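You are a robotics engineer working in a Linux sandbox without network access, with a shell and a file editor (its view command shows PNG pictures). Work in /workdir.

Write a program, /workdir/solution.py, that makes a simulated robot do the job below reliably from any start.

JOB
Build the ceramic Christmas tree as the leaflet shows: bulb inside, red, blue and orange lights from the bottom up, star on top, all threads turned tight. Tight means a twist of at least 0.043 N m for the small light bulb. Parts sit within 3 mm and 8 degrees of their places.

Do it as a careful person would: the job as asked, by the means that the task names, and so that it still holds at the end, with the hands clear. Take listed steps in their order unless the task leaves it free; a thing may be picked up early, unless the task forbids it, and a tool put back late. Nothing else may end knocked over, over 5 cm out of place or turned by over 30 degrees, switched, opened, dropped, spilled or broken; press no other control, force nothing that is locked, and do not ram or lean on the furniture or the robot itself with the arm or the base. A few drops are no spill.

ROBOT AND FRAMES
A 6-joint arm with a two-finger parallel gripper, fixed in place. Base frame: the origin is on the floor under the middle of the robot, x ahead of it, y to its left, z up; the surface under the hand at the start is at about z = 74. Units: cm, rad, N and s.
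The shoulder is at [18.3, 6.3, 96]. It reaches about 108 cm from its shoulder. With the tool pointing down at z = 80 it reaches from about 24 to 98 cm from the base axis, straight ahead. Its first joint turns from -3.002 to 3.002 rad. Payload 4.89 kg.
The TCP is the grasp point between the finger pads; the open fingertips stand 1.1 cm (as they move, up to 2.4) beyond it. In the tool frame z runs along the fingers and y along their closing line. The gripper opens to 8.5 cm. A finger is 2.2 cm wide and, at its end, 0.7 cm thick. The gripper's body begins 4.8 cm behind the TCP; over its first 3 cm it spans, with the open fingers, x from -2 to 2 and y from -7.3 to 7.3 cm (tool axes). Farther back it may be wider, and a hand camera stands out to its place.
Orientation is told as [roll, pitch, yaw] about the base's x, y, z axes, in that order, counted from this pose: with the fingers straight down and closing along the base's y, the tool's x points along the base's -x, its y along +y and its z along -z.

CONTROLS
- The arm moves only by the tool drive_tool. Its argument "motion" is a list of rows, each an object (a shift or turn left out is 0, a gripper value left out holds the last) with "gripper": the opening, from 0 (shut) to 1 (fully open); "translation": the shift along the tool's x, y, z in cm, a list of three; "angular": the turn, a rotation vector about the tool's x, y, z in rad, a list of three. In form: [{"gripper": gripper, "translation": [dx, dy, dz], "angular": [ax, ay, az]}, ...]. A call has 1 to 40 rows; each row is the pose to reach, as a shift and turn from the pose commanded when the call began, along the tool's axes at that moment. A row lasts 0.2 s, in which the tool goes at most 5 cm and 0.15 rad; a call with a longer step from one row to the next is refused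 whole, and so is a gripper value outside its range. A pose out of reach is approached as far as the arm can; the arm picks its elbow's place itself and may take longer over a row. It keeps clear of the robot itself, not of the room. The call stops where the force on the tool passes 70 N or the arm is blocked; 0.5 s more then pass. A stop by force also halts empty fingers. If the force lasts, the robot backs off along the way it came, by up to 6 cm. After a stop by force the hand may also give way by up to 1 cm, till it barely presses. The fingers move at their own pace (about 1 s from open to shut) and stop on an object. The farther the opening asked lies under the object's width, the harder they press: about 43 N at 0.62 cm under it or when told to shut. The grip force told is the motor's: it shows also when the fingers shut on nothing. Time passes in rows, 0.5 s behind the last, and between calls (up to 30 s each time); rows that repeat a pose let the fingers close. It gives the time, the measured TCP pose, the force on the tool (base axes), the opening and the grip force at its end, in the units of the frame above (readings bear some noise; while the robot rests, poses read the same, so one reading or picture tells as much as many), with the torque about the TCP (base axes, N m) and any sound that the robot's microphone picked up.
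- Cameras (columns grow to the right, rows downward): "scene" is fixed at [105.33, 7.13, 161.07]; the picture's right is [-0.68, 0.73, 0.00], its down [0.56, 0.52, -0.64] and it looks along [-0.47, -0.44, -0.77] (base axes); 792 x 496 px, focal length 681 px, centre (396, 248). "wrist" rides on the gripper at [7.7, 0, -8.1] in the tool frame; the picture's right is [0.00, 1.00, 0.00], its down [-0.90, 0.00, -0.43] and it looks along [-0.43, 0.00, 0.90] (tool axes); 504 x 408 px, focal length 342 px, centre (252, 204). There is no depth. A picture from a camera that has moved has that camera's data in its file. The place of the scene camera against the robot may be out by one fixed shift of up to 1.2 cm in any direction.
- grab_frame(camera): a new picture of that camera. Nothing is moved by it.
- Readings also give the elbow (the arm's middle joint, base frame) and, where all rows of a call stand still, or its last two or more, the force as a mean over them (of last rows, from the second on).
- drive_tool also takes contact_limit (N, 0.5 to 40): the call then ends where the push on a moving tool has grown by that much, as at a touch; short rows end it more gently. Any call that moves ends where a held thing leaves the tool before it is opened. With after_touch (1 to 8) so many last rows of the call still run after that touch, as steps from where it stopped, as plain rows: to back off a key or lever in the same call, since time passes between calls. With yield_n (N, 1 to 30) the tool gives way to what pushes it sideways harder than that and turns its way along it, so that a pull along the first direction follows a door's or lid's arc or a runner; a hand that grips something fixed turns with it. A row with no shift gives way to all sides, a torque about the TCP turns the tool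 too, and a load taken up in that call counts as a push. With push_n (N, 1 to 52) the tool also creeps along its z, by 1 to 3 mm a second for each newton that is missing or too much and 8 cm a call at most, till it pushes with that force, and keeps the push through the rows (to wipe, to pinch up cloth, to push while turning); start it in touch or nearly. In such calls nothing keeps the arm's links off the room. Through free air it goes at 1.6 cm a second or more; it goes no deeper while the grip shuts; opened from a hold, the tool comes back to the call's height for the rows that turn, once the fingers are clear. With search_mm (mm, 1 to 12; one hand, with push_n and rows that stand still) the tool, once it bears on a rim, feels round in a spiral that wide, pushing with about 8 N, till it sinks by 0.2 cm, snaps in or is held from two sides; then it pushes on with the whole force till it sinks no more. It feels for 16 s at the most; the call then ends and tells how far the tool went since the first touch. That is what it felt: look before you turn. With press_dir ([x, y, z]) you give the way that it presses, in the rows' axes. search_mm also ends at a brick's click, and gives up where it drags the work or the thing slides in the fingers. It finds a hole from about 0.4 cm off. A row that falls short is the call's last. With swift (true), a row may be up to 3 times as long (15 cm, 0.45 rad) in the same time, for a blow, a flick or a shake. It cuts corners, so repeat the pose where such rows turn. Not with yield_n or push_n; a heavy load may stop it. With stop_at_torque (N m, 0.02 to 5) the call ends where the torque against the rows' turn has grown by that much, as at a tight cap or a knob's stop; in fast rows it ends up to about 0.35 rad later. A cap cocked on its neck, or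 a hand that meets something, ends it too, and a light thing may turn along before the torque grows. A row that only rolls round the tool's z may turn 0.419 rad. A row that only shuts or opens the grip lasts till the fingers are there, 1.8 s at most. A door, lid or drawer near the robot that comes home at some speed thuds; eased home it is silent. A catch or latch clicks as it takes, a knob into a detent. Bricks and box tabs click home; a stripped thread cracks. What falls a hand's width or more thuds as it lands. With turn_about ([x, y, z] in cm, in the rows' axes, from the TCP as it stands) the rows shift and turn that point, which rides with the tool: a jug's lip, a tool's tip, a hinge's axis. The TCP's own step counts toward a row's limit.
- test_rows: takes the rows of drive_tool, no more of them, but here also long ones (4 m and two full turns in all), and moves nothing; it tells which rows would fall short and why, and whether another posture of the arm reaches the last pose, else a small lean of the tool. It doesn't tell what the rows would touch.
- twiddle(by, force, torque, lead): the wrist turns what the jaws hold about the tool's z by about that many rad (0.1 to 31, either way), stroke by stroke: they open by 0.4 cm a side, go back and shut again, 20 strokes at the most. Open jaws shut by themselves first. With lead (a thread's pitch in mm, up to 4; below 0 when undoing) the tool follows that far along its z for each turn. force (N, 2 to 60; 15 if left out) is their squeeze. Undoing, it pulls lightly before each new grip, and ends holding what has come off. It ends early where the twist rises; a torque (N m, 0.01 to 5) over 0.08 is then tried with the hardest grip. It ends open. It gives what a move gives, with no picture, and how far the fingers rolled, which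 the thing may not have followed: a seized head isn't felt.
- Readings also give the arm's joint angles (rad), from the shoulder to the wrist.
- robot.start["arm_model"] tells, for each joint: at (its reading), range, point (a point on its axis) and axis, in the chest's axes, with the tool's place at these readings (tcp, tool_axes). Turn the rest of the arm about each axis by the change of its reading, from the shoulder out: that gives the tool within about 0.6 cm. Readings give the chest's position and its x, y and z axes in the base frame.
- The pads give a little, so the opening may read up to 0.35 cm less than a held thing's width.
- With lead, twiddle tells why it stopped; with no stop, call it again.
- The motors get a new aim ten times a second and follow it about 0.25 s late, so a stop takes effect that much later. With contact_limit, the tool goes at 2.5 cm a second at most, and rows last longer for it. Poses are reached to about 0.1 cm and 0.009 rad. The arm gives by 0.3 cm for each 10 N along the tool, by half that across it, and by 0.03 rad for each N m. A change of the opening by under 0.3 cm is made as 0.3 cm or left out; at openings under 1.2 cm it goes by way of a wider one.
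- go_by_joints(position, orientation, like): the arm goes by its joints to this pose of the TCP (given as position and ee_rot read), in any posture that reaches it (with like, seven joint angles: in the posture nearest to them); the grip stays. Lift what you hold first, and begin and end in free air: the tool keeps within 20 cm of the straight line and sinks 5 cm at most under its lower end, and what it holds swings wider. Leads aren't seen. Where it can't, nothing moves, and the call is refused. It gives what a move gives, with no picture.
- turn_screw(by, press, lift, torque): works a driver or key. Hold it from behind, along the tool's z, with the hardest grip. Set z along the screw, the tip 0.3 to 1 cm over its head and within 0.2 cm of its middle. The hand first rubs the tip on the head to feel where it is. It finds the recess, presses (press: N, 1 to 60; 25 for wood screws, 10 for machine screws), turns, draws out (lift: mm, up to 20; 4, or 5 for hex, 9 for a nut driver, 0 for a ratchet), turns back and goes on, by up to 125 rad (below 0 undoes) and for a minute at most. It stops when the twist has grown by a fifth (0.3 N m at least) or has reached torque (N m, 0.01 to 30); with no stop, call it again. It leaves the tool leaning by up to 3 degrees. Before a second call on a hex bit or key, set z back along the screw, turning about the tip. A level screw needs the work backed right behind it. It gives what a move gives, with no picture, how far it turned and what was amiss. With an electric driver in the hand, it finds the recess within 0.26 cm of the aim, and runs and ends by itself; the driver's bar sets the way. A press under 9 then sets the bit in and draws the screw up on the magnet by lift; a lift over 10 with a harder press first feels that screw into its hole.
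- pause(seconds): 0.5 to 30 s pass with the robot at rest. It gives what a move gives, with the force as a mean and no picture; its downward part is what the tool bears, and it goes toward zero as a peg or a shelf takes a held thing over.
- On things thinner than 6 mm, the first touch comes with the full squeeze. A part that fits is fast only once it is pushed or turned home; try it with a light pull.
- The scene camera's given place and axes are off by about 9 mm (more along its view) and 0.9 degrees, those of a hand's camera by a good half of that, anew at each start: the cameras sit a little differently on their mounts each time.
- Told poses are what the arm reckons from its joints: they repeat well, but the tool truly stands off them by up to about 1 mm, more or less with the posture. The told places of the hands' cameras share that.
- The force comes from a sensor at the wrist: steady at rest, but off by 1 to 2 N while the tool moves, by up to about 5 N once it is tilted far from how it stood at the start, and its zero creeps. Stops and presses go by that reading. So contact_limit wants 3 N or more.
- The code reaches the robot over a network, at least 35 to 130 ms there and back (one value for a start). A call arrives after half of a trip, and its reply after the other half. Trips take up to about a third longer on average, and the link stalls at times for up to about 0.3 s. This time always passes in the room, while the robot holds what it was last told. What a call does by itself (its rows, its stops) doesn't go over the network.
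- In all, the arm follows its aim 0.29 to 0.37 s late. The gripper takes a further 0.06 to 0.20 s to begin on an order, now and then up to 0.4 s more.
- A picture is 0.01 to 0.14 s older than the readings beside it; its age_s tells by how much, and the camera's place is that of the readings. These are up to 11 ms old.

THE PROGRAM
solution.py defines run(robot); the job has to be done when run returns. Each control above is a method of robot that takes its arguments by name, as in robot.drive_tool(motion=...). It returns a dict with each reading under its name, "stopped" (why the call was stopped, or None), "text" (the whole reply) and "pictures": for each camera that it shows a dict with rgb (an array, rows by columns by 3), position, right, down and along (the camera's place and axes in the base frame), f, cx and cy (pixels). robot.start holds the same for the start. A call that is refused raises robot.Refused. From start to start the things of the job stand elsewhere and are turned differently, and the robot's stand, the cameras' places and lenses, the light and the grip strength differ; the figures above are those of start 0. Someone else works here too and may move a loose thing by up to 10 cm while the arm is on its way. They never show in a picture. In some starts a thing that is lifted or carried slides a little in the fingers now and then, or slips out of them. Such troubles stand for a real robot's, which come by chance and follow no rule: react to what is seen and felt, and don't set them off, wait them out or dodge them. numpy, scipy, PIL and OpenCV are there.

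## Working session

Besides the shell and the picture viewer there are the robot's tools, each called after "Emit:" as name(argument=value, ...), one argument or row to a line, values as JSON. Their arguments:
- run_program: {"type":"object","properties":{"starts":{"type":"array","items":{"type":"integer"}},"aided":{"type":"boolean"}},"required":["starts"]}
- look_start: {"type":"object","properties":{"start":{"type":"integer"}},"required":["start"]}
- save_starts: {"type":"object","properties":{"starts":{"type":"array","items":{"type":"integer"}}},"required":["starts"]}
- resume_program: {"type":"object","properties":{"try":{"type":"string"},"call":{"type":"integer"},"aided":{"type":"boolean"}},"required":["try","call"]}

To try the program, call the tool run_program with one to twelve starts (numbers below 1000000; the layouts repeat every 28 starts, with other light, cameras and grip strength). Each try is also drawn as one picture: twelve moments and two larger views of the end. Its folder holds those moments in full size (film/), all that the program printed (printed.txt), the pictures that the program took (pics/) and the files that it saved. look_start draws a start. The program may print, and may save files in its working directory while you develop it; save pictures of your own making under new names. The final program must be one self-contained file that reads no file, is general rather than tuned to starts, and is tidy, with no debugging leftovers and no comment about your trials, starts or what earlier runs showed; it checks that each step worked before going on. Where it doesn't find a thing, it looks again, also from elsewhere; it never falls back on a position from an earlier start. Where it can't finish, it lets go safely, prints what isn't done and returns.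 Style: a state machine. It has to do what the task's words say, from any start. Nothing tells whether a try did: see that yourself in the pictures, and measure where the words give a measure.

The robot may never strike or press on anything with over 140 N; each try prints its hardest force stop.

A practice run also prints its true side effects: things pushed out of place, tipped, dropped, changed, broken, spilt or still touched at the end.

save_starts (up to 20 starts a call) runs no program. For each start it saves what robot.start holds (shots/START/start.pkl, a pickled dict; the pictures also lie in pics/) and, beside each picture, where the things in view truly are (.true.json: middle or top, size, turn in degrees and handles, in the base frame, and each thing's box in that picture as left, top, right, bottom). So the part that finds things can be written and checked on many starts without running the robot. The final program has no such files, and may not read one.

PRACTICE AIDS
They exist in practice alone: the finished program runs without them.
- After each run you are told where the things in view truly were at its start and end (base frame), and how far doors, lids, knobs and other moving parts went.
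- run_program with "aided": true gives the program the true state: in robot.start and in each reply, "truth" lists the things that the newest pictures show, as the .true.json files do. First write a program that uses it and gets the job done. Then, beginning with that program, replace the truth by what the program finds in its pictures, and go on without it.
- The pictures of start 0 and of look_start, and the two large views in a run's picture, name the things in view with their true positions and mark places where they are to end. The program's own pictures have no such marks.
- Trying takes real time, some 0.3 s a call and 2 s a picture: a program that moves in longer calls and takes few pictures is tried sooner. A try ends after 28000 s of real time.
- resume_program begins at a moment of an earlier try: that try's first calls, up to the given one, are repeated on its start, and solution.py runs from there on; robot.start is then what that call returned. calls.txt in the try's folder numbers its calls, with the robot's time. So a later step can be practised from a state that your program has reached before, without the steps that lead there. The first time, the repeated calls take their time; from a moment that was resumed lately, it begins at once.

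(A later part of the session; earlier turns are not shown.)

Emit:
run_program(
  starts=[405],
)

```text
start 405: the program ran to its end; ended at 1059 s after 457 calls; force stops 0; side effects: none; picture: runs/068_start405/film.png
truly, at the start (base frame, cm): ceramic tree foot middle [61.1, -55.9, 76.8], turned -57.0 degrees; ceramic tree middle [87.3, -50.9, 83.9], turned 55.0 degrees; red peg light middle [15.9, -41.8, 75.9], turned 164.0 degrees; red peg light middle [61.2, -43.1, 75.9], turned -69.0 degrees; red peg light middle [46.8, -40.7, 75.9], turned 178.0 degrees; blue peg light middle [50.8, -39.6, 75.9], turned 38.0 degrees; blue peg light middle [46.1, -54.5, 75.9], turned -157.0 degrees; blue peg light middle [43.3, -34.3, 75.9], turned -144.0 degrees; orange peg light middle [16.8, -49.3, 75.9], turned -134.0 degrees; orange peg light middle [38.7, -33.1, 75.9], turned -130.0 degrees; orange peg light middle [47.2, -44.4, 75.9], turned 21.0 degrees; tree star middle [44.0, -74.7, 78.1], turned 174.0 degrees; peg light holder middle [31.5, -48.5, 75.0], turned 180.0 degrees
truly, at the end (base frame, cm): ceramic tree foot middle [58.8, -57.5, 76.8], turned -57.0 degrees; ceramic tree middle [58.9, -57.6, 87.5], turned 61.0 degrees; red peg light middle [63.0, -50.4, 81.9], turned -165.0 degrees; red peg light middle [66.1, -61.7, 81.9], turned 39.0 degrees; red peg light middle [54.8, -64.8, 81.9], turned 36.0 degrees; red peg light middle [51.6, -53.5, 81.9], turned -161.0 degrees; blue peg light middle [65.1, -58.3, 86.9], turned -92.0 degrees; blue peg light middle [52.6, -56.8, 86.9], turned -5.0 degrees; blue peg light middle [59.6, -51.3, 86.9], turned 162.0 degrees; blue peg light middle [58.2, -63.9, 86.9], turned 17.0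 degrees; orange peg light middle [60.1, -61.8, 91.5], turned 61.0 degrees; orange peg light middle [63.1, -56.4, 91.5], turned 133.0 degrees; orange peg light middle [54.6, -58.8, 91.5], turned 92.0 degrees; orange peg light middle [57.7, -53.3, 91.5], turned 143.0 degrees; tree star middle [58.9, -57.6, 99.6], turned 151.0 degrees; tree leaflet middle [77.1, -82.3, 87.3], turned -173.0 degrees
The tree is built.
```

Emit:
run_program(
  starts=[414,415,416,417,418,419,420,421,422,423,424,428],
)

```text
start 414: the program ran to its end; ended at 1041 s after 457 calls; force stops 0; side effects: none; picture: runs/069_start414/film.png
truly, at the start (base frame, cm): ceramic tree foot middle [62.7, -44.1, 76.8], turned 114.0 degrees; ceramic tree middle [87.5, -57.6, 83.9], turned -178.0 degrees; red peg light middle [27.8, -62.2, 75.9], turned 103.0 degrees; red peg light middle [68.8, -60.2, 75.9], turned 163.0 degrees; red peg light middle [53.1, -58.4, 75.9], turned 36.0 degrees; red peg light middle [49.9, -66.2, 75.9], turned 77.0 degrees; blue peg light middle [43.6, -39.0, 75.9], turned -36.0 degrees; blue peg light middle [28.8, -82.3, 75.9], turned -83.0 degrees; blue peg light middle [74.8, -56.5, 75.9], turned 82.0 degrees; blue peg light middle [43.7, -52.4, 75.9], turned 74.0 degrees; orange peg light middle [18.1, -52.3, 75.9], turned -166.0 degrees; orange peg light middle [33.2, -40.3, 75.9], turned 4.0 degrees; orange peg light middle [45.0, -69.1, 75.9], turned 55.0 degrees; orange peg light middle [44.8, -43.4, 75.9], turned 117.0 degrees; tree star middle [35.3, -68.7, 78.1], turned -177.0 degrees; small light bulb middle [58.7, -60.5, 75.1], turned 153.0 degrees
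truly, at the end (base frame, cm): ceramic tree foot middle [62.7, -44.1, 76.8], turned 109.0 degrees; ceramic tree middle [62.7, -44.2, 87.5], turned 150.0 degrees; red peg light middle [70.0, -48.4, 81.9], turned 174.0 degrees; red peg light middle [58.5, -51.4, 81.9], turned -114.0 degrees; red peg light middle [66.9, -37.0, 81.9], turned -28.0 degrees; red peg light middle [55.5, -40.0, 81.9], turned 114.0 degrees; blue peg light middle [56.5, -43.4, 86.9], turned 12.0 degrees; blue peg light middle [63.6, -38.0, 86.9], turned -102.0 degrees; blue peg light middle [61.9, -50.5, 86.9], turned 130.0 degrees; blue peg light middle [69.0, -45.0, 86.9], turned -35.0 degrees; orange peg light middle [63.9, -48.4, 91.5], turned 29.0 degrees; orange peg light middle [61.6, -39.9, 91.5], turned -3.0 degrees; orange peg light middle [67.0, -43.0, 91.5], turned -43.0 degrees; orange peg light middle [58.5, -45.3, 91.5], turned -172.0 degrees; tree star middle [62.7, -44.1, 99.6], turned 150.0 degrees
The tree is built.

start 415: the program ran to its end; ended at 1250 s after 560 calls; force stops 0; side effects: none; picture: runs/069_start415/film.png
truly, at the start (base frame, cm): ceramic tree foot middle [71.4, -52.9, 76.8], turned 165.0 degrees; ceramic tree middle [95.1, -50.9, 83.9], turned -159.0 degrees; red peg light middle [29.7, -51.6, 75.9], turned -77.0 degrees; red peg light middle [47.6, -79.1, 75.9], turned 33.0 degrees; red peg light middle [61.1, -37.4, 75.9], turned -133.0 degrees; red peg light middle [35.4, -31.8, 75.9], turned -13.0 degrees; blue peg light middle [75.9, -41.5, 75.9], turned 118.0 degrees; blue peg light middle [34.2, -52.4, 75.9], turned 177.0 degrees; blue peg light middle [56.3, -76.7, 75.9], turned 39.0 degrees; blue peg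 light middle [64.0, -68.2, 75.9], turned -127.0 degrees; orange peg light middle [31.8, -39.4, 75.9], turned 170.0 degrees; orange peg light middle [82.2, -68.3, 75.9], turned -179.0 degrees; orange peg light middle [69.9, -36.9, 75.9], turned 116.0 degrees; orange peg light middle [49.8, -58.0, 75.9], turned 92.0 degrees; tree star middle [51.0, -64.7, 78.1], turned -174.0 degrees; small light bulb middle [70.2, -69.5, 75.1], turned 13.0 degrees
truly, at the end (base frame, cm): ceramic tree middle [70.4, -44.6, 87.5], turned 167.0 degrees; red peg light middle [68.5, -52.8, 81.9], turned 141.0 degrees; red peg light middle [72.3, -36.5, 81.9], turned -1.0 degrees; red peg light middle [78.4, -46.5, 81.9], turned -145.0 degrees; blue peg light middle [71.4, -50.8, 86.9], turned -84.0 degrees; blue peg light middle [69.3, -38.4, 86.9], turned -162.0 degrees; blue peg light middle [64.1, -45.7, 86.9], turned 115.0 degrees; blue peg light middle [76.6, -43.6, 86.9], turned 118.0 degrees; orange peg light middle [66.7, -47.0, 91.5], turned -79.0 degrees; orange peg light middle [68.1, -41.0, 91.5], turned 144.0 degrees; orange peg light middle [72.7, -48.3, 91.5], turned -79.0 degrees; orange peg light middle [74.1, -42.3, 91.5], turned 34.0 degrees; tree star middle [70.3, -44.6, 99.6], turned 167.0 degrees; peg light holder middle [46.5, -48.5, 75.0], turned -180.0 degrees; star holder middle [51.0, -64.7, 75.0], turned -174.0 degrees
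The tree is built.

start 416: the program ran to its end; ended at 1082 s after 481 calls; force stops 0; side effects: none; picture: runs/069_start416/film.png
truly, at the start (base frame, cm): ceramic tree foot middle [67.6, -42.4, 76.8], turned 92.0 degrees; ceramic tree middle [75.8, -64.5, 83.9], turned -96.0 degrees; red peg light middle [33.7, -39.0, 75.9], turned -4.0 degrees; red peg light middle [34.5, -87.8, 75.9], turned 162.0 degrees; red peg light middle [45.5, -42.4, 75.9], turned -31.0 degrees; red peg light middle [56.5, -49.1, 75.9], turned 15.0 degrees; blue peg light middle [16.5, -41.4, 75.9], turned 77.0 degrees; blue peg light middle [60.0, -57.0, 75.9], turned 38.0 degrees; blue peg light middle [43.4, -61.9, 75.9], turned 166.0 degrees; blue peg light middle [18.9, -50.6, 75.9], turned 163.0 degrees; orange peg light middle [15.6, -58.9, 75.9], turned 145.0 degrees; orange peg light middle [31.9, -81.8, 75.9], turned 18.0 degrees; orange peg light middle [39.9, -39.3, 75.9], turned -4.0 degrees; orange peg light middle [44.4, -50.2, 75.9], turned -160.0 degrees; tree star middle [38.7, -70.7, 78.1], turned 178.0 degrees; small light bulb middle [14.5, -71.6, 75.1], turned -24.0 degrees
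truly, at the end (base frame, cm): ceramic tree foot middle [67.5, -42.4, 76.8], turned 89.0 degrees; ceramic tree middle [67.7, -42.4, 87.5], turned -120.0 degrees; red peg light middle [71.8, -35.3, 81.9], turned -57.0 degrees; red peg light middle [60.5, -38.3, 81.9], turned -5.0 degrees; red peg light middle [74.8, -46.6, 81.9], turned -156.0 degrees; blue peg light middle [73.9, -43.2, 86.9], turned -22.0 degrees; blue peg light middle [66.8, -48.7, 86.9], turned -172.0 degrees; blue peg light middle [61.4, -41.7, 86.9], turned -135.0 degrees; blue peg light middle [68.5, -36.2, 86.9], turned 156.0 degrees; orange peg light middle [63.4, -43.6, 91.5], turned -110.0 degrees; orange peg light middle [71.9, -41.3, 91.5], turned -68.0 degrees; orange peg light middle [68.8, -46.8, 91.5], turned 168.0 degrees; orange peg light middle [66.5, -38.2, 91.5], turned -168.0 degrees; tree star middle [67.6, -42.5, 99.6], turned 151.0 degrees
The tree is built.

start 417: the program ran to its end; ended at 1033 s after 456 calls; force stops 0; side effects: none; picture: runs/069_start417/film.png
truly, at the start (base frame, cm): ceramic tree foot middle [58.7, -14.4, 76.8], turned 3.0 degrees; ceramic tree middle [57.8, 13.6, 83.9], turned 112.0 degrees; red peg light middle [57.8, -25.3, 75.9], turned -76.0 degrees; red peg light middle [61.0, -29.2, 75.9], turned 4.0 degrees; red peg light middle [54.9, -32.1, 75.9], turned 179.0 degrees; red peg light middle [47.3, -15.3, 75.9], turned 158.0 degrees; blue peg light middle [38.1, -49.4, 75.9], turned 6.0 degrees; blue peg light middle [39.7, -18.9, 75.9], turned -113.0 degrees; blue peg light middle [69.6, -28.6, 75.9], turned 136.0 degrees; blue peg light middle [75.3, -19.0, 75.9], turned -81.0 degrees; orange peg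 light middle [75.4, -29.4, 75.9], turned 24.0 degrees; orange peg light middle [36.9, -35.9, 75.9], turned -135.0 degrees; orange peg light middle [52.2, -56.4, 75.9], turned -86.0 degrees; orange peg light middle [68.9, -32.9, 75.9], turned 175.0 degrees; tree star middle [67.0, -39.8, 78.1], turned -95.0 degrees; small light bulb middle [77.0, -47.9, 75.1], turned 65.0 degrees
truly, at the end (base frame, cm): ceramic tree foot middle [58.6, -14.4, 76.8], turned -1.0 degrees; ceramic tree middle [58.6, -14.4, 87.5], turned 76.0 degrees; red peg light middle [66.6, -16.5, 81.9], turned 174.0 degrees; red peg light middle [60.7, -6.3, 81.9], turned -113.0 degrees; red peg light middle [50.6, -12.3, 81.9], turned -150.0 degrees; red peg light middle [56.5, -22.4, 81.9], turned -126.0 degrees; blue peg light middle [57.7, -8.2, 86.9], turned -9.0 degrees; blue peg light middle [52.4, -15.3, 86.9], turned 7.0 degrees; blue peg light middle [64.9, -13.6, 86.9], turned -26.0 degrees; blue peg light middle [59.5, -20.6, 86.9], turned 129.0 degrees; orange peg light middle [54.9, -16.6, 91.5], turned 88.0 degrees; orange peg light middle [60.8, -18.2, 91.5], turned 52.0 degrees; orange peg light middle [62.4, -12.1, 91.5], turned -180.0 degrees; orange peg light middle [56.4, -10.6, 91.5], turned 161.0 degrees; tree star middle [58.7, -14.4, 99.6], turned -15.0 degrees; tree leaflet middle [90.5, -14.6, 87.3], turned -86.0 degrees
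The tree is built.

start 418: the program ran to its end; ended at 1189 s after 549 calls; force stops 0; side effects: none; picture: runs/069_start418/film.png
truly, at the start (base frame, cm): ceramic tree foot middle [77.6, -45.7, 76.8], turned -87.0 degrees; ceramic tree middle [102.5, -46.0, 83.9], turned 123.0 degrees; red peg light middle [29.1, -38.3, 75.9], turned 177.0 degrees; red peg light middle [70.2, -57.8, 75.9], turned 176.0 degrees; red peg light middle [41.7, -64.7, 75.9], turned -88.0 degrees; red peg light middle [71.6, -26.8, 75.9], turned -159.0 degrees; blue peg light middle [64.0, -45.5, 75.9], turned -129.0 degrees; blue peg light middle [51.1, -60.1, 75.9], turned 132.0 degrees; blue peg light middle [79.7, -30.6, 75.9], turned -124.0 degrees; blue peg light middle [67.3, -36.4, 75.9], turned 118.0 degrees; orange peg light middle [51.7, -52.6, 75.9], turned -120.0 degrees; orange peg light middle [59.4, -42.8, 75.9], turned -60.0 degrees; orange peg light middle [53.0, -40.3, 76.8], turned -165.0 degrees; orange peg light middle [80.3, -61.7, 75.9], turned -8.0 degrees; tree star middle [58.5, -59.4, 78.1], turned 153.0 degrees; small light bulb middle [58.1, -28.4, 75.1], turned 147.0 degrees
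truly, at the end (base frame, cm): ceramic tree foot middle [70.8, -40.0, 76.8], turned -92.0 degrees; ceramic tree middle [70.8, -40.1, 87.5], turned 76.0 degrees; red peg light middle [72.8, -32.1, 81.9], turned -129.0 degrees; red peg light middle [62.7, -38.1, 81.9], turned -142.0 degrees; red peg light middle [78.9, -42.0, 81.9], turned 140.0 degrees; red peg light middle [68.8, -48.2, 81.9], turned -50.0 degrees; blue peg light middle [71.8, -46.4, 86.9], turned 82.0 degrees; blue peg light middle [69.8, -33.9, 86.9], turned 117.0 degrees; blue peg light middle [64.6, -41.0, 86.9], turned -27.0 degrees; blue peg light middle [77.0, -39.1, 86.9], turned -20.0 degrees; orange peg light middle [73.2, -43.8, 91.5], turned 56.0 degrees; orange peg light middle [67.0, -42.4, 91.5], turned -52.0 degrees; orange peg light middle [74.5, -37.8, 91.5], turned 4.0 degrees; orange peg light middle [68.6, -36.3, 91.5], turned -23.0 degrees; tree star middle [70.8, -40.0, 99.6], turned 167.0 degrees; star holder middle [58.5, -59.4, 75.0], turned 153.0 degrees
The tree is built.

start 419: the program ran to its end; ended at 1139 s after 530 calls; force stops 0; side effects: none; picture: runs/069_start419/film.png
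truly, at the start (base frame, cm): ceramic tree foot middle [62.6, -56.7, 76.8], turned -177.0 degrees; ceramic tree middle [87.9, -54.3, 83.9], turned -28.0 degrees; red peg light middle [51.5, -60.1, 75.9], turned -1.0 degrees; red peg light middle [40.1, -75.2, 75.9], turned -87.0 degrees; red peg light middle [49.7, -56.7, 75.9], turned 95.0 degrees; red peg light middle [20.0, -50.1, 75.9], turned 117.0 degrees; blue peg light middle [24.6, -64.3, 75.9], turned -32.0 degrees; blue peg light middle [44.0, -39.1, 75.9], turned -20.0 degrees; blue peg light middle [58.7, -46.5, 75.9], turned -178.0 degrees; blue peg light middle [63.9, -43.4, 75.9], turned 133.0 degrees; orange peg light middle [22.9, -75.7, 75.9], turned 20.0 degrees; orange peg light middle [50.8, -51.7, 75.9], turned -127.0 degrees; orange peg light middle [35.0, -44.4, 75.9], turned -55.0 degrees; orange peg light middle [20.6, -58.7, 75.9], turned -85.0 degrees; tree star middle [42.1, -67.7, 78.1], turned 168.0 degrees; small light bulb middle [41.1, -80.3, 75.1], turned 36.0 degrees
truly, at the end (base frame, cm): ceramic tree foot middle [63.8, -50.0, 76.8], turned -179.0 degrees; ceramic tree middle [63.8, -49.9, 87.5], turned -31.0 degrees; red peg light middle [56.7, -45.7, 81.9], turned 36.0 degrees; red peg light middle [59.5, -57.1, 81.9], turned 52.0 degrees; red peg light middle [68.0, -42.8, 81.9], turned 42.0 degrees; red peg light middle [71.0, -54.2, 81.9], turned 8.0 degrees; blue peg light middle [64.7, -43.8, 86.9], turned -40.0 degrees; blue peg light middle [57.6, -49.0, 86.9], turned 29.0 degrees; blue peg light middle [70.0, -50.8, 86.9], turned 63.0 degrees; blue peg light middle [62.9, -56.2, 86.9], turned -87.0 degrees; orange peg light middle [68.0, -48.9, 91.5], turned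 -56.0 degrees; orange peg light middle [64.9, -54.3, 91.5], turned 23.0 degrees; orange peg light middle [62.7, -45.7, 91.5], turned -63.0 degrees; orange peg light middle [59.5, -51.1, 91.5], turned 21.0 degrees; tree star middle [63.8, -49.9, 99.6], turned 150.0 degrees; peg light holder middle [36.5, -53.5, 75.0], turned -180.0 degrees
The tree is built.

start 420: the program ran to its end; ended at 1261 s after 548 calls; force stops 0; side effects: none; picture: runs/069_start420/film.png
truly, at the start (base frame, cm): ceramic tree foot middle [69.6, -47.3, 76.8], turned -9.0 degrees; ceramic tree middle [96.2, -47.3, 83.9], turned -98.0 degrees; red peg light middle [56.9, -44.7, 75.9], turned 164.0 degrees; red peg light middle [36.2, -28.6, 75.9], turned -101.0 degrees; red peg light middle [60.5, -36.3, 75.9], turned -114.0 degrees; red peg light middle [30.1, -35.2, 75.9], turned 123.0 degrees; blue peg light middle [22.7, -54.2, 75.9], turned -46.0 degrees; blue peg light middle [30.3, -41.9, 74.6], turned 94.0 degrees; blue peg light middle [73.4, -34.0, 75.9], turned -81.0 degrees; blue peg light middle [55.7, -38.1, 75.9], turned -120.0 degrees; orange peg light middle [57.8, -55.0, 75.9], turned -64.0 degrees; orange peg light middle [29.0, -54.2, 75.9], turned -81.0 degrees; orange peg light middle [59.8, -66.5, 75.9], turned 69.0 degrees; orange peg light middle [47.8, -64.8, 75.9], turned 112.0 degrees; tree star middle [50.9, -56.9, 78.1], turned 167.0 degrees; small light bulb middle [35.6, -66.9, 75.1], turned -138.0 degrees
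truly, at the end (base frame, cm): ceramic tree foot middle [69.8, -44.1, 76.8], turned -12.0 degrees; ceramic tree middle [69.8, -44.1, 87.5], turned -105.0 degrees; red peg light middle [71.8, -36.1, 81.9], turned 93.0 degrees; red peg light middle [77.8, -46.2, 81.9], turned 126.0 degrees; red peg light middle [61.7, -42.0, 81.9], turned -150.0 degrees; blue peg light middle [63.5, -45.0, 86.9], turned 130.0 degrees; blue peg light middle [76.0, -43.2, 86.9], turned 108.0 degrees; blue peg light middle [68.9, -37.8, 86.9], turned -157.0 degrees; orange peg light middle [66.0, -46.4, 91.5], turned 59.0 degrees; orange peg light middle [67.5, -40.3, 91.5], turned -16.0 degrees; orange peg light middle [73.6, -41.8, 91.5], turned -24.0 degrees; orange peg light middle [72.0, -47.9, 91.5], turned -59.0 degrees; tree star middle [69.8, -44.1, 99.6], turned 166.0 degrees; star holder middle [50.9, -56.9, 75.0], turned 167.0 degrees; peg light holder middle [41.5, -43.5, 75.0], turned 180.0 degrees
The tree is built.

start 421: the program ran to its end; ended at 1298 s after 576 calls; force stops 0; side effects: none; picture: runs/069_start421/film.png
truly, at the start (base frame, cm): ceramic tree foot middle [64.9, -60.7, 76.8], turned -173.0 degrees; ceramic tree middle [89.8, -62.8, 83.9], turned -72.0 degrees; red peg light middle [61.0, -40.0, 75.9], turned 145.0 degrees; red peg light middle [63.9, -72.9, 75.9], turned 39.0 degrees; red peg light middle [44.5, -66.8, 75.9], turned 138.0 degrees; red peg light middle [51.7, -50.7, 75.9], turned 157.0 degrees; blue peg light middle [53.4, -43.4, 75.9], turned -40.0 degrees; blue peg light middle [66.7, -47.3, 75.9], turned 162.0 degrees; blue peg light middle [49.5, -66.4, 75.9], turned -131.0 degrees; blue peg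 light middle [53.0, -60.8, 75.9], turned 65.0 degrees; orange peg light middle [57.7, -46.5, 75.9], turned 10.0 degrees; orange peg light middle [57.7, -49.9, 75.9], turned -41.0 degrees; orange peg light middle [61.9, -47.8, 75.9], turned -153.0 degrees; orange peg light middle [46.4, -62.1, 75.9], turned -112.0 degrees; tree star middle [46.2, -75.2, 78.1], turned 154.0 degrees; small light bulb middle [58.9, -73.8, 75.1], turned 134.0 degrees
truly, at the end (base frame, cm): ceramic tree foot middle [58.7, -56.5, 76.8], turned -172.0 degrees; ceramic tree middle [58.7, -56.5, 87.5], turned -120.0 degrees; red peg light middle [51.4, -52.4, 81.9], turned 161.0 degrees; red peg light middle [54.5, -63.7, 81.9], turned 122.0 degrees; red peg light middle [62.8, -49.3, 81.9], turned 86.0 degrees; red peg light middle [65.9, -60.7, 81.9], turned -15.0 degrees; blue peg light middle [65.0, -57.3, 86.9], turned -171.0 degrees; blue peg light middle [52.4, -55.8, 86.9], turned -105.0 degrees; blue peg light middle [59.5, -50.3, 86.9], turned 155.0 degrees; blue peg light middle [57.8, -62.8, 86.9], turned -145.0 degrees; orange peg light middle [54.5, -57.7, 91.5], turned 71.0 degrees; orange peg light middle [59.9, -60.8, 91.5], turned 121.0 degrees; orange peg light middle [62.9, -55.3, 91.5], turned 112.0 degrees; orange peg light middle [57.5, -52.3, 91.5], turned -142.0 degrees; tree star middle [58.7, -56.5, 99.6], turned 151.0 degrees; star holder middle [46.2, -75.2, 75.0], turned 154.0 degrees
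The tree is built.

start 422: the program ran to its end; ended at 1118 s after 472 calls; force stops 0; side effects: none; picture: runs/069_start422/film.png
truly, at the start (base frame, cm): ceramic tree foot middle [67.4, -51.9, 76.8], turned 24.0 degrees; ceramic tree middle [94.4, -48.7, 83.9], turned 167.0 degrees; red peg light middle [55.8, -36.0, 75.9], turned -8.0 degrees; red peg light middle [63.6, -34.9, 75.9], turned 44.0 degrees; red peg light middle [47.0, -51.0, 76.7], turned -146.0 degrees; red peg light middle [36.3, -29.9, 75.9], turned -142.0 degrees; blue peg light middle [29.4, -57.0, 75.9], turned -166.0 degrees; blue peg light middle [56.8, -65.1, 75.9], turned -16.0 degrees; blue peg light middle [80.6, -47.5, 75.9], turned 61.0 degrees; blue peg light middle [28.1, -45.9, 75.9], turned 169.0 degrees; orange peg light middle [44.9, -60.5, 75.9], turned 113.0 degrees; orange peg light middle [25.3, -40.0, 75.9], turned -27.0 degrees; orange peg light middle [30.0, -27.3, 75.9], turned 107.0 degrees; orange peg light middle [61.9, -27.2, 75.9], turned -148.0 degrees; tree star middle [51.2, -60.1, 78.1], turned -176.0 degrees; small light bulb middle [47.4, -29.4, 75.1], turned 145.0 degrees
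truly, at the end (base frame, cm): ceramic tree foot middle [63.3, -49.5, 76.8], turned 20.0 degrees; ceramic tree middle [63.3, -49.6, 87.5], turned 150.0 degrees; red peg light middle [59.2, -56.9, 81.9], turned 99.0 degrees; red peg light middle [56.1, -45.5, 81.9], turned 59.0 degrees; red peg light middle [70.6, -53.7, 81.9], turned -74.0 degrees; red peg light middle [67.5, -42.4, 81.9], turned -171.0 degrees; blue peg light middle [69.6, -50.4, 86.9], turned 108.0 degrees; blue peg light middle [57.0, -48.9, 86.9], turned 34.0 degrees; blue peg light middle [64.1, -43.4, 86.9], turned 99.0 degrees; blue peg light middle [62.6, -55.9, 86.9], turned -19.0 degrees; orange peg light middle [62.1, -45.3, 91.5], turned 94.0 degrees; orange peg light middle [59.1, -50.8, 91.5], turned 121.0 degrees; orange peg light middle [67.6, -48.5, 91.5], turned 89.0 degrees; orange peg light middle [64.5, -53.9, 91.5], turned -9.0 degrees; tree star middle [63.4, -49.6, 99.6], turned 151.0 degrees; star holder middle [51.2, -60.1, 75.0], turned -176.0 degrees
The tree is built.

start 423: the program ran to its end; ended at 1097 s after 483 calls; force stops 0; side effects: none; picture: runs/069_start423/film.png
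truly, at the start (base frame, cm): ceramic tree foot middle [67.1, -50.8, 76.8], turned 88.0 degrees; ceramic tree middle [95.7, -55.1, 83.9], turned 40.0 degrees; red peg light middle [56.9, -45.2, 75.9], turned -150.0 degrees; red peg light middle [36.6, -39.2, 75.9], turned 17.0 degrees; red peg light middle [54.5, -53.7, 75.9], turned -8.0 degrees; red peg light middle [36.4, -34.2, 75.9], turned -53.0 degrees; blue peg light middle [70.0, -37.2, 75.9], turned -168.0 degrees; blue peg light middle [46.8, -64.2, 75.9], turned -58.0 degrees; blue peg light middle [52.7, -40.6, 75.9], turned -172.0 degrees; blue peg light middle [20.8, -52.6, 75.9], turned -120.0 degrees; orange peg light middle [31.0, -35.0, 75.9], turned -33.0 degrees; orange peg light middle [52.5, -61.2, 75.9], turned 152.0 degrees; orange peg light middle [55.0, -71.7, 75.9], turned 133.0 degrees; orange peg light middle [42.0, -60.7, 75.9], turned -80.0 degrees; tree star middle [43.4, -72.4, 78.1], turned 176.0 degrees; small light bulb middle [62.3, -65.2, 75.1], turned 111.0 degrees
truly, at the end (base frame, cm): ceramic tree foot middle [68.7, -44.0, 76.8], turned 84.0 degrees; ceramic tree middle [68.7, -44.0, 87.5], turned -15.0 degrees; red peg light middle [76.7, -46.1, 81.9], turned 21.0 degrees; red peg light middle [60.6, -41.8, 81.9], turned 69.0 degrees; red peg light middle [66.5, -52.1, 81.9], turned 123.0 degrees; red peg light middle [70.9, -35.9, 81.9], turned -90.0 degrees; blue peg light middle [69.5, -50.3, 86.9], turned -26.0 degrees; blue peg light middle [67.9, -37.7, 86.9], turned -72.0 degrees; blue peg light middle [62.4, -44.8, 86.9], turned -108.0 degrees; blue peg light middle [75.0, -43.1, 86.9], turned 170.0 degrees; orange peg light middle [66.5, -40.2, 91.5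], turned -25.0 degrees; orange peg light middle [64.8, -46.2, 91.5], turned -110.0 degrees; orange peg light middle [70.9, -47.9, 91.5], turned -40.0 degrees; orange peg light middle [72.5, -41.8, 91.5], turned -163.0 degrees; tree star middle [68.7, -43.9, 99.6], turned 165.0 degrees
The tree is built.

start 424: the program ran to its end; ended at 1571 s after 692 calls; force stops 0; side effects: none; picture: runs/069_start424/film.png
truly, at the start (base frame, cm): ceramic tree foot middle [67.8, -63.8, 76.8], turned 87.0 degrees; ceramic tree middle [94.1, -59.1, 83.9], turned 29.0 degrees; red peg light middle [45.7, -39.4, 75.9], turned 71.0 degrees; red peg light middle [48.9, -73.1, 75.9], turned -25.0 degrees; red peg light middle [53.9, -38.9, 75.9], turned -9.0 degrees; red peg light middle [51.9, -64.8, 75.9], turned -162.0 degrees; blue peg light middle [28.4, -78.4, 75.9], turned 12.0 degrees; blue peg light middle [35.3, -87.4, 75.9], turned 70.0 degrees; blue peg light middle [45.4, -70.5, 75.9], turned 138.0 degrees; blue peg light middle [56.5, -72.8, 75.9], turned 86.0 degrees; orange peg light middle [61.2, -50.9, 75.9], turned 68.0 degrees; orange peg light middle [69.7, -46.2, 75.9], turned -1.0 degrees; orange peg light middle [57.5, -37.2, 75.9], turned 77.0 degrees; orange peg light middle [30.7, -62.8, 75.9], turned 10.0 degrees; tree star middle [39.9, -67.8, 78.1], turned 180.0 degrees; small light bulb middle [52.5, -49.5, 75.1], turned -100.0 degrees
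truly, at the end (base frame, cm): ceramic tree foot middle [55.2, -61.0, 76.8], turned 75.0 degrees; ceramic tree middle [55.3, -61.0, 87.5], turned -26.0 degrees; red peg light middle [58.9, -53.6, 81.9], turned 12.0 degrees; red peg light middle [51.6, -68.5, 81.9], turned 39.0 degrees; red peg light middle [47.8, -57.4, 81.9], turned 21.0 degrees; red peg light middle [62.8, -64.7, 81.9], turned 53.0 degrees; blue peg light middle [61.6, -61.4, 86.9], turned -79.0 degrees; blue peg light middle [55.8, -54.8, 86.9], turned 11.0 degrees; blue peg light middle [49.0, -60.7, 86.9], turned 157.0 degrees; blue peg light middle [54.9, -67.3, 86.9], turned 103.0 degrees; orange peg light middle [53.9, -56.9, 91.5], turned 97.0 degrees; orange peg light middle [51.1, -62.4, 91.5], turned 63.0 degrees; orange peg light middle [56.7, -65.2, 91.5], turned -112.0 degrees; orange peg light middle [59.5, -59.6, 91.5], turned -61.0 degrees; tree star middle [55.3, -61.0, 99.6], turned 154.0 degrees; tree leaflet middle [60.4, -87.7, 87.3], turned -175.0 degrees
fit_light: the hand does not get at the blue light
fit_light: the hand does not get at the blue light
fit_light: the hand does not get at the blue light
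The tree is built.

start 428: the program ran to its end; ended at 1158 s after 517 calls; force stops 0; side effects: none; picture: runs/069_start428/film.png
truly, at the start (base frame, cm): ceramic tree foot middle [70.3, -49.0, 76.8], turned 173.0 degrees; ceramic tree middle [99.6, -48.1, 83.9], turned 38.0 degrees; red peg light middle [53.3, -47.0, 75.9], turned -169.0 degrees; red peg light middle [56.8, -62.4, 75.9], turned -75.0 degrees; red peg light middle [67.3, -64.5, 75.9], turned 27.0 degrees; red peg light middle [34.0, -52.4, 74.6], turned -2.0 degrees; blue peg light middle [77.2, -32.3, 75.9], turned 64.0 degrees; blue peg light middle [47.8, -31.4, 74.6], turned 16.0 degrees; blue peg light middle [55.8, -52.1, 75.9], turned 88.0 degrees; blue peg light middle [78.8, -38.2, 75.9], turned -34.0 degrees; orange peg light middle [63.4, -34.3, 75.9], turned -157.0 degrees; orange peg light middle [53.5, -28.8, 75.9], turned -140.0 degrees; orange peg light middle [68.9, -33.3, 75.9], turned -178.0 degrees; orange peg light middle [61.3, -27.5, 75.9], turned -123.0 degrees; tree star middle [47.2, -61.8, 78.1], turned -178.0 degrees; small light bulb middle [35.6, -30.2, 75.1], turned 130.0 degrees
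truly, at the end (base frame, cm): ceramic tree foot middle [64.2, -52.0, 76.8], turned 160.0 degrees; ceramic tree middle [64.2, -51.9, 87.5], turned 60.0 degrees; red peg light middle [57.0, -47.7, 81.9], turned -142.0 degrees; red peg light middle [68.4, -44.6, 81.9], turned 165.0 degrees; red peg light middle [60.1, -59.1, 81.9], turned 53.0 degrees; red peg light middle [71.4, -56.0, 81.9], turned 104.0 degrees; blue peg light middle [58.0, -51.1, 86.9], turned 91.0 degrees; blue peg light middle [70.5, -52.6, 86.9], turned 64.0 degrees; blue peg light middle [63.4, -58.1, 86.9], turned -135.0 degrees; blue peg light middle [65.1, -45.7, 86.9], turned -97.0 degrees; orange peg light middle [63.1, -47.6, 91.5], turned 174.0 degrees; orange peg light middle [68.5, -50.8, 91.5], turned 100.0 degrees; orange peg light middle [65.4, -56.1, 91.5], turned -39.0 degrees; orange peg light middle [60.0, -53.0, 91.5], turned -75.0 degrees; tree star middle [64.2, -51.9, 99.6], turned 150.0 degrees; star holder middle [47.2, -61.8, 75.0], turned -178.0 degrees
The tree is built.
```

```bash
cd /workdir; cp solution.py tmp/solution_068.py; python - <<'E'
import glob,cv2,numpy as np
rows=[]
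for run in ('069_start415','069_start416','069_start420'):
    fs=sorted(glob.glob(f'/workdir/runs/{run}/pics/*wrist.png'))
    ims=[cv2.imread(f) for f in fs[-6:-2]]
    rows.append(np.hstack([cv2.resize(i,(403,326),interpolation=cv2.INTER_AREA) for i in ims]))
cv2.imwrite('/tmp/a.png',np.vstack(rows))
E
cat src/g_plan.py
```

```text
# ---------------------------------------------------------------------------------------------
# Choosing how to hold a part and where to put the hand
# ---------------------------------------------------------------------------------------------

SPINS = np.arange(32) * np.pi / 16
FRONT_LEANS = (0.12, 0.25, 0.4, 0.6)
LEANS = {"light": (0.4, 0.6, 0.8, 1.0), "star": (0.0, 0.2, 0.4, 0.6, 0.8),
         "tree": (0.0, 0.2, 0.4, 0.6, 0.8, 0.95, 1.1, 1.2), "foot": (0.0, 0.15, 0.3, 0.45, 0.6),
         "bulb": (0.0, 0.3, 0.6), "lying": (0.7, 0.85, 1.0, 1.15)}
SLANTS = (-1.05, -0.87, -0.57, -0.27, 0.0, 0.3, 0.7, 1.0)   # of the hand, to shift a lying part
OVER_BULB = 8.0     # how far above its seat the tree is clear of the bulb


class Hold:
    """A way to hold a part. `lean` is the angle between its axis and the hand's.

    The part sits so far out on the pads that they reach no lower than it has room for. A light
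    may instead be held at the pads' `front` edge, which keeps the fingers off the branches. A
    part that lies in a tight spot may be held in one `corner` of the pads (-1 or 1), or at their
    very ends, so that the hand can be `tipped` to a side. A lying part is raked if the pads meet
    it slantwise or at its points, so that it turns as they close.
    """

    def __init__(self, kind, lean, lying_grip=None, front=False, corner=0, tipped=False):
        self.kind, self.lean, self.tipped = kind, lean, tipped
        self.grip, self.lying = lying_grip or kind.grip, lying_grip is not None
        self.rakes = self.lying and (lying_grip is not kind.lying_grip or kind is STAR)
        self.opening = self.grip.width + (2.0 if kind is TREE else 0.6 if corner or tipped else 1.0)
        self.release = max(self.opening, 6.0 if kind is STAR and self.lying else 0.0)
        slant, room, deepest = lean, kind.room, 1.0
        if self.lying:
            slant = lean - np.copysign(np.pi / 2, lean)
            room = (kind.grip.width / 2 - 0.16) * (0.5 if tipped else 1.0)
            deepest = kind.grip.width / 2 - 0.26
        inset = min(deepest, room / (1.1 * abs(np.sin(slant)) + np.cos(slant)))
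        across = 1.1 * (1 - inset) * np.sign(slant)
        if front:
            across, inset = 0.5 * lean - 0.5, 0.55
        if corner:
            across, inset = 0.8 * corner, min(inset, 0.55)
        closed = kind.grip.width if self.rakes else self.grip.width
        self.contact = np.array([across, 0.0, fingertip(closed) - inset])
        self.pose = Pose(self.contact) @ (self.grip.frame @ Pose(R=hand_axes(0.0, lean))).inverse()

    def depth(self, held, hole):
        """How deep the part can go into a hole before the pads are near its rim."""
        tip = fingertip(self.grip.width)
        edge = held.inverse() @ line([-1.1, 0.0, tip], [1.1, 0.0, tip], 0.1)
        return np.min(edge[norm(edge[:, :2]) < hole.rim, 2] - 0.2, initial=self.kind.stem)

    def spins(self, pose):
        """The part's pose, turned about its axis in each way in which the hand can have it."""
        angles = (0.0, np.pi) if self.kind is STAR else SPINS
        if self.lying:
            flat = bearing(-np.sign(self.lean) * UP @ pose.R) - self.kind.lying_grip.frame.yaw
            angles = flat + np.array([-0.16, -0.11, 0.11, 0.16] if self.tipped else [0.0])
        return [pose @ upright((0.0, 0.0, 0.0), angle) for angle in angles]


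class Hole:
    """Where a part goes in."""

    def __init__(self, mouth, radius=None, colour=None, rim=3.0, yaws=SPINS, rise=3.4):
        self.mouth = mouth
        self.radius = radius    # if it shows as a dark dot
        self.colour = colour    # of what is round it, if it is known by that
        self.rim = rim          # how far out the pads have to stay above the mouth
        self.yaws = yaws        # how the part may be turned in it
        self.rise = rise        # from how far above its place the part goes straight down


class Way:
    """A hand pose with a free, straight way between it and `hand` shifted by `exit`."""

    def __init__(self, place, hand, exit, worth):
        self.place, self.hand, self.exit, self.worth = place, hand, exit, worth

    @property
    def hover(self):
        return self.hand.shifted(self.exit)


def best_way(places, hold, held, obstacles, rise, slanted=False, raised=0.0):
    """The roomiest way for the hand with the part, `held` so, at one of these poses; or None."""
    ways = [Way(place, place @ held.inverse(), rise * UP, 0.0) for place in places]
    if slanted:
        slants = [(1.0, 0.8, -0.05)] + [(0.6, 1.5, -0.3)] * hold.lying
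        ways += [Way(way.place, way.hand, rise * (up * UP - out * way.hand.axis * [1, 1, 0]), worth)
                 for way in ways for up, out, worth in slants]
    gaps, load = np.full(len(ways), 0.9), Thing(hold.kind, held)
    for share in (0.0, 1.0, 0.15, 0.3, 0.5, 0.75):
        poses = [way.hand.shifted(share * way.exit) for way in ways]
        found = obstacles.gaps(poses, hold.opening, load if share * rise > 2.2 else None, raised)
        if hold.rakes and slanted and share == 0.0:
            found = np.min([found] + [obstacles.gaps(poses, opening) for opening
                                      in np.arange(hold.kind.grip.width, hold.opening, 1.0)], 0)
        gaps = np.minimum(gaps, found + (0.3 if share == 0.0 else 0.0))
        keep = (found > 0.14) & (Posture(poses).spare > 0.4)
        ways, gaps = [way for way, good in zip(ways, keep) if good], gaps[keep]
        if not ways:
            return None
    posture = Posture([way.hover for way in ways])
    for way, worth in zip(ways, gaps + 0.05 * np.minimum(posture.spare, 5.0)
                          - 0.04 * np.abs(posture.roll)):
        way.worth += worth
    return max(ways, key=lambda way: way.worth)


def way_to_pick(thing, hold, obstacles):
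    """The best way to take a part. The tree has to come straight up off its foot."""
    places = hold.spins(thing.pose)
    if thing.kind is TREE and thing.pose.p[2] > obstacles.floor + SEAT_HEIGHT / 2:
        return best_way(places, hold, hold.pose, obstacles, OVER_BULB)
    return best_way(places, hold, hold.pose, obstacles, 5.5, slanted=True)


def way_to_hole(hole, hold, held, obstacles):
    """The best way to put the part upright into a hole."""
    places = [upright(hole.mouth - hold.depth(held, hole) * UP, yaw) for yaw in hole.yaws]
    return best_way(places, hold, held, obstacles, hole.rise)


def way_to_table(places, hold, held, obstacles):
    """The best way to put a part down. The table is felt for, so the pads need no room over it."""
    return best_way(places, hold, held, obstacles, 5.0, raised=-0.4)


def holds_for(thing):
    """The holds with which a part can be taken as it is and then stood upright."""
    kind, name = thing.kind, thing.kind.name.split()[-1]
    if thing.lies:
        leans = [np.pi / 2] if kind is STAR else LEANS["lying"]
        return [Hold(kind, lean, kind.lying_grip) for lean in leans]
    holds = [Hold(kind, lean, front=True) for lean in FRONT_LEANS if name == "light"]
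    return holds + [Hold(kind, lean) for lean in LEANS[name]]


def shifting_holds(kind, grip):
    """The holds with which a lying part can be taken and laid down elsewhere."""
    holds = [Hold(kind, side * (np.pi / 2 + slant), grip) for side in (-1, 1) for slant in SLANTS]
    for lean in (np.pi / 2, -np.pi / 2):
        holds += [Hold(kind, lean, grip, corner=corner) for corner in (-1, 1)]
        holds += [Hold(kind, lean * share, grip, tipped=True) for share in (0.8, 1.0, 1.2)
                  if kind is not STAR and grip is kind.lying_grip]
    return holds


def raking_holds(kind):
    """Holds that close slantwise on a lying part, so that the fingers can run along a wall."""
    holds = []
    for angle in np.arange(12) * np.pi / 12:
        frame = Pose(kind.spot * UP, kind.lying_grip.frame.R @ rotation([angle, 0.0, 0.0]))
        across = (frame.inverse() @ kind.surface)[:, 1]
        middle = Pose([0.0, (across.min() + across.max()) / 2, 0.0])
        holds += shifting_holds(kind, Grip(frame @ middle, np.ptp(across)))
    return holds


def lean_worth(hold):
    """A moderate lean lets the camera see the end of a light and keeps the pads well on it."""
    if hold.rakes:
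        return -0.3 * abs(abs(hold.lean) - np.pi / 2) - 0.1 * hold.grip.width
    if hold.lying:
        return -0.45 * abs(abs(hold.lean) - 0.8)
    return -0.45 * abs(hold.lean - 0.3 * (hold.kind in LIGHTS.values()))


def best_hold(holds, *way_finders):
    """The hold for which all these functions find the best ways, with its worth; or None."""
    best = None
    for hold in holds:
        worths = []
        for find in way_finders:
            way = find(hold)
            if way is None:
                break
            worths.append(way.worth)
        else:
            worth = min(worths) + 0.2 * np.mean(worths) + lean_worth(hold)
            if best is None or worth > best[1]:
                best = hold, worth
    return best


def easy_to_take(thing, obstacles):
    """Whether the hand has ample room to take a part so that it can be stood upright."""
    holds = [max(holds_for(thing), key=lean_worth)] if thing.lies else holds_for(thing)
    ways = (way_to_pick(thing, hold, obstacles) for hold in holds)
    return any(way and way.worth > 0.5 and abs(Posture([way.hand]).roll[0]) < 2.0 for way in ways)


def collar_of(foot, yaws=SPINS):
    """The collar on the foot, which the tree goes over."""
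    return Hole(foot @ ((SEAT_HEIGHT + TREE.stem) * UP), yaws=yaws, rise=OVER_BULB)


def hole_of(tree, place):
    """The hole at a numbered place of the tree. The star stands in line with two red lights."""
    if place == TOP:
        return Hole(tree @ (TREE_HEIGHT * UP), yaws=tree.yaw + np.arange(4) * np.pi / 2)
    mouth = tree @ SOCKETS[place][1]
    return Hole(mouth, SOCKET_RADIUS, rim=0.5,
                yaws=bearing(tree.p - mouth) + np.linspace(-0.3, 0.3, 7))


class Planner:
    """Judges places and orders before the arm is sent there."""

    CLEARING = 11.6     # loose parts this near the tree's axis are in its way

    def __init__(self, world):
        self.world = world

    def fixed(self, *extra):
        """Obstacles as they will be once the parts have been taken from where they are."""
        world = self.world
        lights = [thing for thing in world.loose if thing.kind is not STAR]
        return world.obstacles(lights + [world.foot, world.tree, world.bulb], extra)

    def tree_worth(self, pose):
        """How well the hand gets at the worst place of a tree that stands so; None if not."""
        tree, worst = Thing(TREE, pose), np.inf
        places = sorted(PLACES, key=lambda place: -apart(seat(pose, place).spot, ARM_BASE))
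        obstacles = self.fixed(tree)
        for place in places:
            found = best_hold(holds_for(seat(pose, place))[:4], lambda hold: way_to_hole(
                hole_of(pose, place), hold, hold.pose, obstacles))
            if found is None:
                return None
            worst = min(worst, found[1])
        return worst

    def tree_yaws(self, site):
        """Yaws (within a quarter turn) at which a tree on this site can be finished, best first."""
        yaws = np.arange(6) * np.pi / 12
        worths = [self.tree_worth(upright(site + SEAT_HEIGHT * UP, yaw)) for yaw in yaws]
        return sorted(((worth, yaw) for worth, yaw in zip(worths, yaws) if worth is not None),
                      reverse=True)

    def can_screw(self, site):
        """Whether the upright hand can turn freely over a bulb in a foot on this site."""
        world = self.world
        outward = bearing(site - ARM_BASE)
        hands = [Pose(site + height * UP, hand_axes(outward + turn))
                 for height in (8.5, 14.0) for turn in np.linspace(-2.4, 2.4, 13)]
        obstacles = world.obstacles([world.foot, world.bulb])
        return obstacles.gaps(hands, 4.0).min() > 0.6 and Posture(hands).spare.min() > 1.0

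    def in_the_way(self, site):
        """The lights (and a fallen star) that are too near a site, or lie on the foot."""
        world = self.world
        return [thing for thing in world.loose
                if (thing.kind in LIGHTS.values() or thing.kind is STAR and thing.lies)
                and (apart(thing.spot, site) < self.CLEARING
                     or apart(thing.spot, world.foot.pose.p) < FOOT_RADIUS)]

    def choose_site(self):
        """Where the tree is to be built: where the foot stands, unless that is out of reach."""
        world = self.world
        here = world.foot.pose.p
        lights = [thing for thing in world.loose if thing.kind in LIGHTS.values()]
        spots = world.free_spots(FOOT_RADIUS + 2.0, lights + [world.foot, world.bulb])
        tall = np.vstack([thing.surface for thing in world.things() if thing.kind in (STAR, TREE)])
        spots = spots[cKDTree(tall[:, :2]).query(spots[:, :2])[0] > TREE_RADIUS + 3.0]
        spots = spots[(apart(spots, ARM_BASE) < 84.0) & (apart(spots, here) > 2.5)]
        costs = apart(spots, here) + [3.0 * len(self.in_the_way(spot)) for spot in spots]
        tried = []
        for site in [here, *spots[np.argsort(costs)]]:
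            if len(tried) > 40 or any(apart(site, other) < 2.5 for other in tried):
                continue
            tried.append(site)
            if self.can_screw(site):
                yaws = self.tree_yaws(site)
                if len(yaws) >= 2 and yaws[0][0] > 0.6:
                    return site.copy()
        raise Setback("there is no place at which the hand gets at all sides of the tree")

    def way_to_rest(self, thing, hold, held, site):
        """A way to put a part down, the same way up, on a free spot where it is easy to take."""
        world, kind = self.world, thing.kind
        spots = world.free_spots(11.0 if kind.weight else 4.5)
        if site is not None and kind is not FOOT:
            spots = spots[apart(spots, site) > (21.0 if kind is TREE else 15.0)]
        costs = (np.abs(apart(spots, ARM_BASE) - 60.0) + 0.3 * apart(spots, thing.spot)
                 + 2.0 * np.maximum(24.0 - world.fence.depth(spots), 0.0)
                 + 2.0 * np.maximum(9.0 - depth_within(world.corners, spots), 0.0))
        obstacles = world.obstacles([thing])
        for spot in spots[np.argsort(costs)][:90:3]:
            shift = spot - np.r_[thing.spot[:2], thing.surface[:, 2].min()]
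            places = [thing.pose.turned(rotation(turn * UP), thing.spot).shifted(shift)
                      for turn in SPINS[::2]]
            if way_to_table(places, hold, held, obstacles) is None:
                continue
            places = [place for place in places if easy_to_take(Thing(kind, place), obstacles)]
            way = way_to_table(places, hold, held, obstacles) if places else None
            if way is not None:
                return way
        return None

    def free_board_holes(self):
        world = self.world
        return [Hole(mouth, BOARD_HOLE_RADIUS) for mouth in world.board.pose @ BOARD_HOLES
                if all(apart(mouth, thing.spot) > 2.5 for thing in world.loose)]

    def next_light(self, colour):
        """(light, hold, place) for the next light of a colour; hold and place may be None."""
        world = self.world
        lights = [thing for thing in world.loose if thing.kind is LIGHTS[colour]]
        places = [place for place, socket in enumerate(SOCKETS)
                  if socket[0] == colour and place not in world.fitted]
        if len(lights) < len(places):
            raise Setback(f"a {colour} light is not to be seen")
        holds, everything = holds_for(seat(world.tree.pose, places[0])), world.obstacles()
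        to_socket = {place: {hold: way_to_hole(hole_of(world.tree.pose, place), hold, hold.pose,
                                               everything) for hold in holds} for place in places}
        table = {}
        for light in lights:
            around = world.obstacles([light])
            to_light = {hold: None if light.lies else way_to_pick(light, hold, around)
                        for hold in holds}
            for place in places:
                table[light, place] = best_hold(holds, to_light.get, to_socket[place].get)
        order = max(itertools.permutations(lights, len(places)), key=lambda order: sum(
            -5.0 if table[pair] is None else table[pair][1] for pair in zip(order, places)))
        pairs = [pair for pair in zip(order, places) if table[pair] is not None]
        if not pairs:
            return order[0], None, None
        light, place = max(pairs, key=lambda pair: table[pair][1])
        return light, table[light, place][0], place
```

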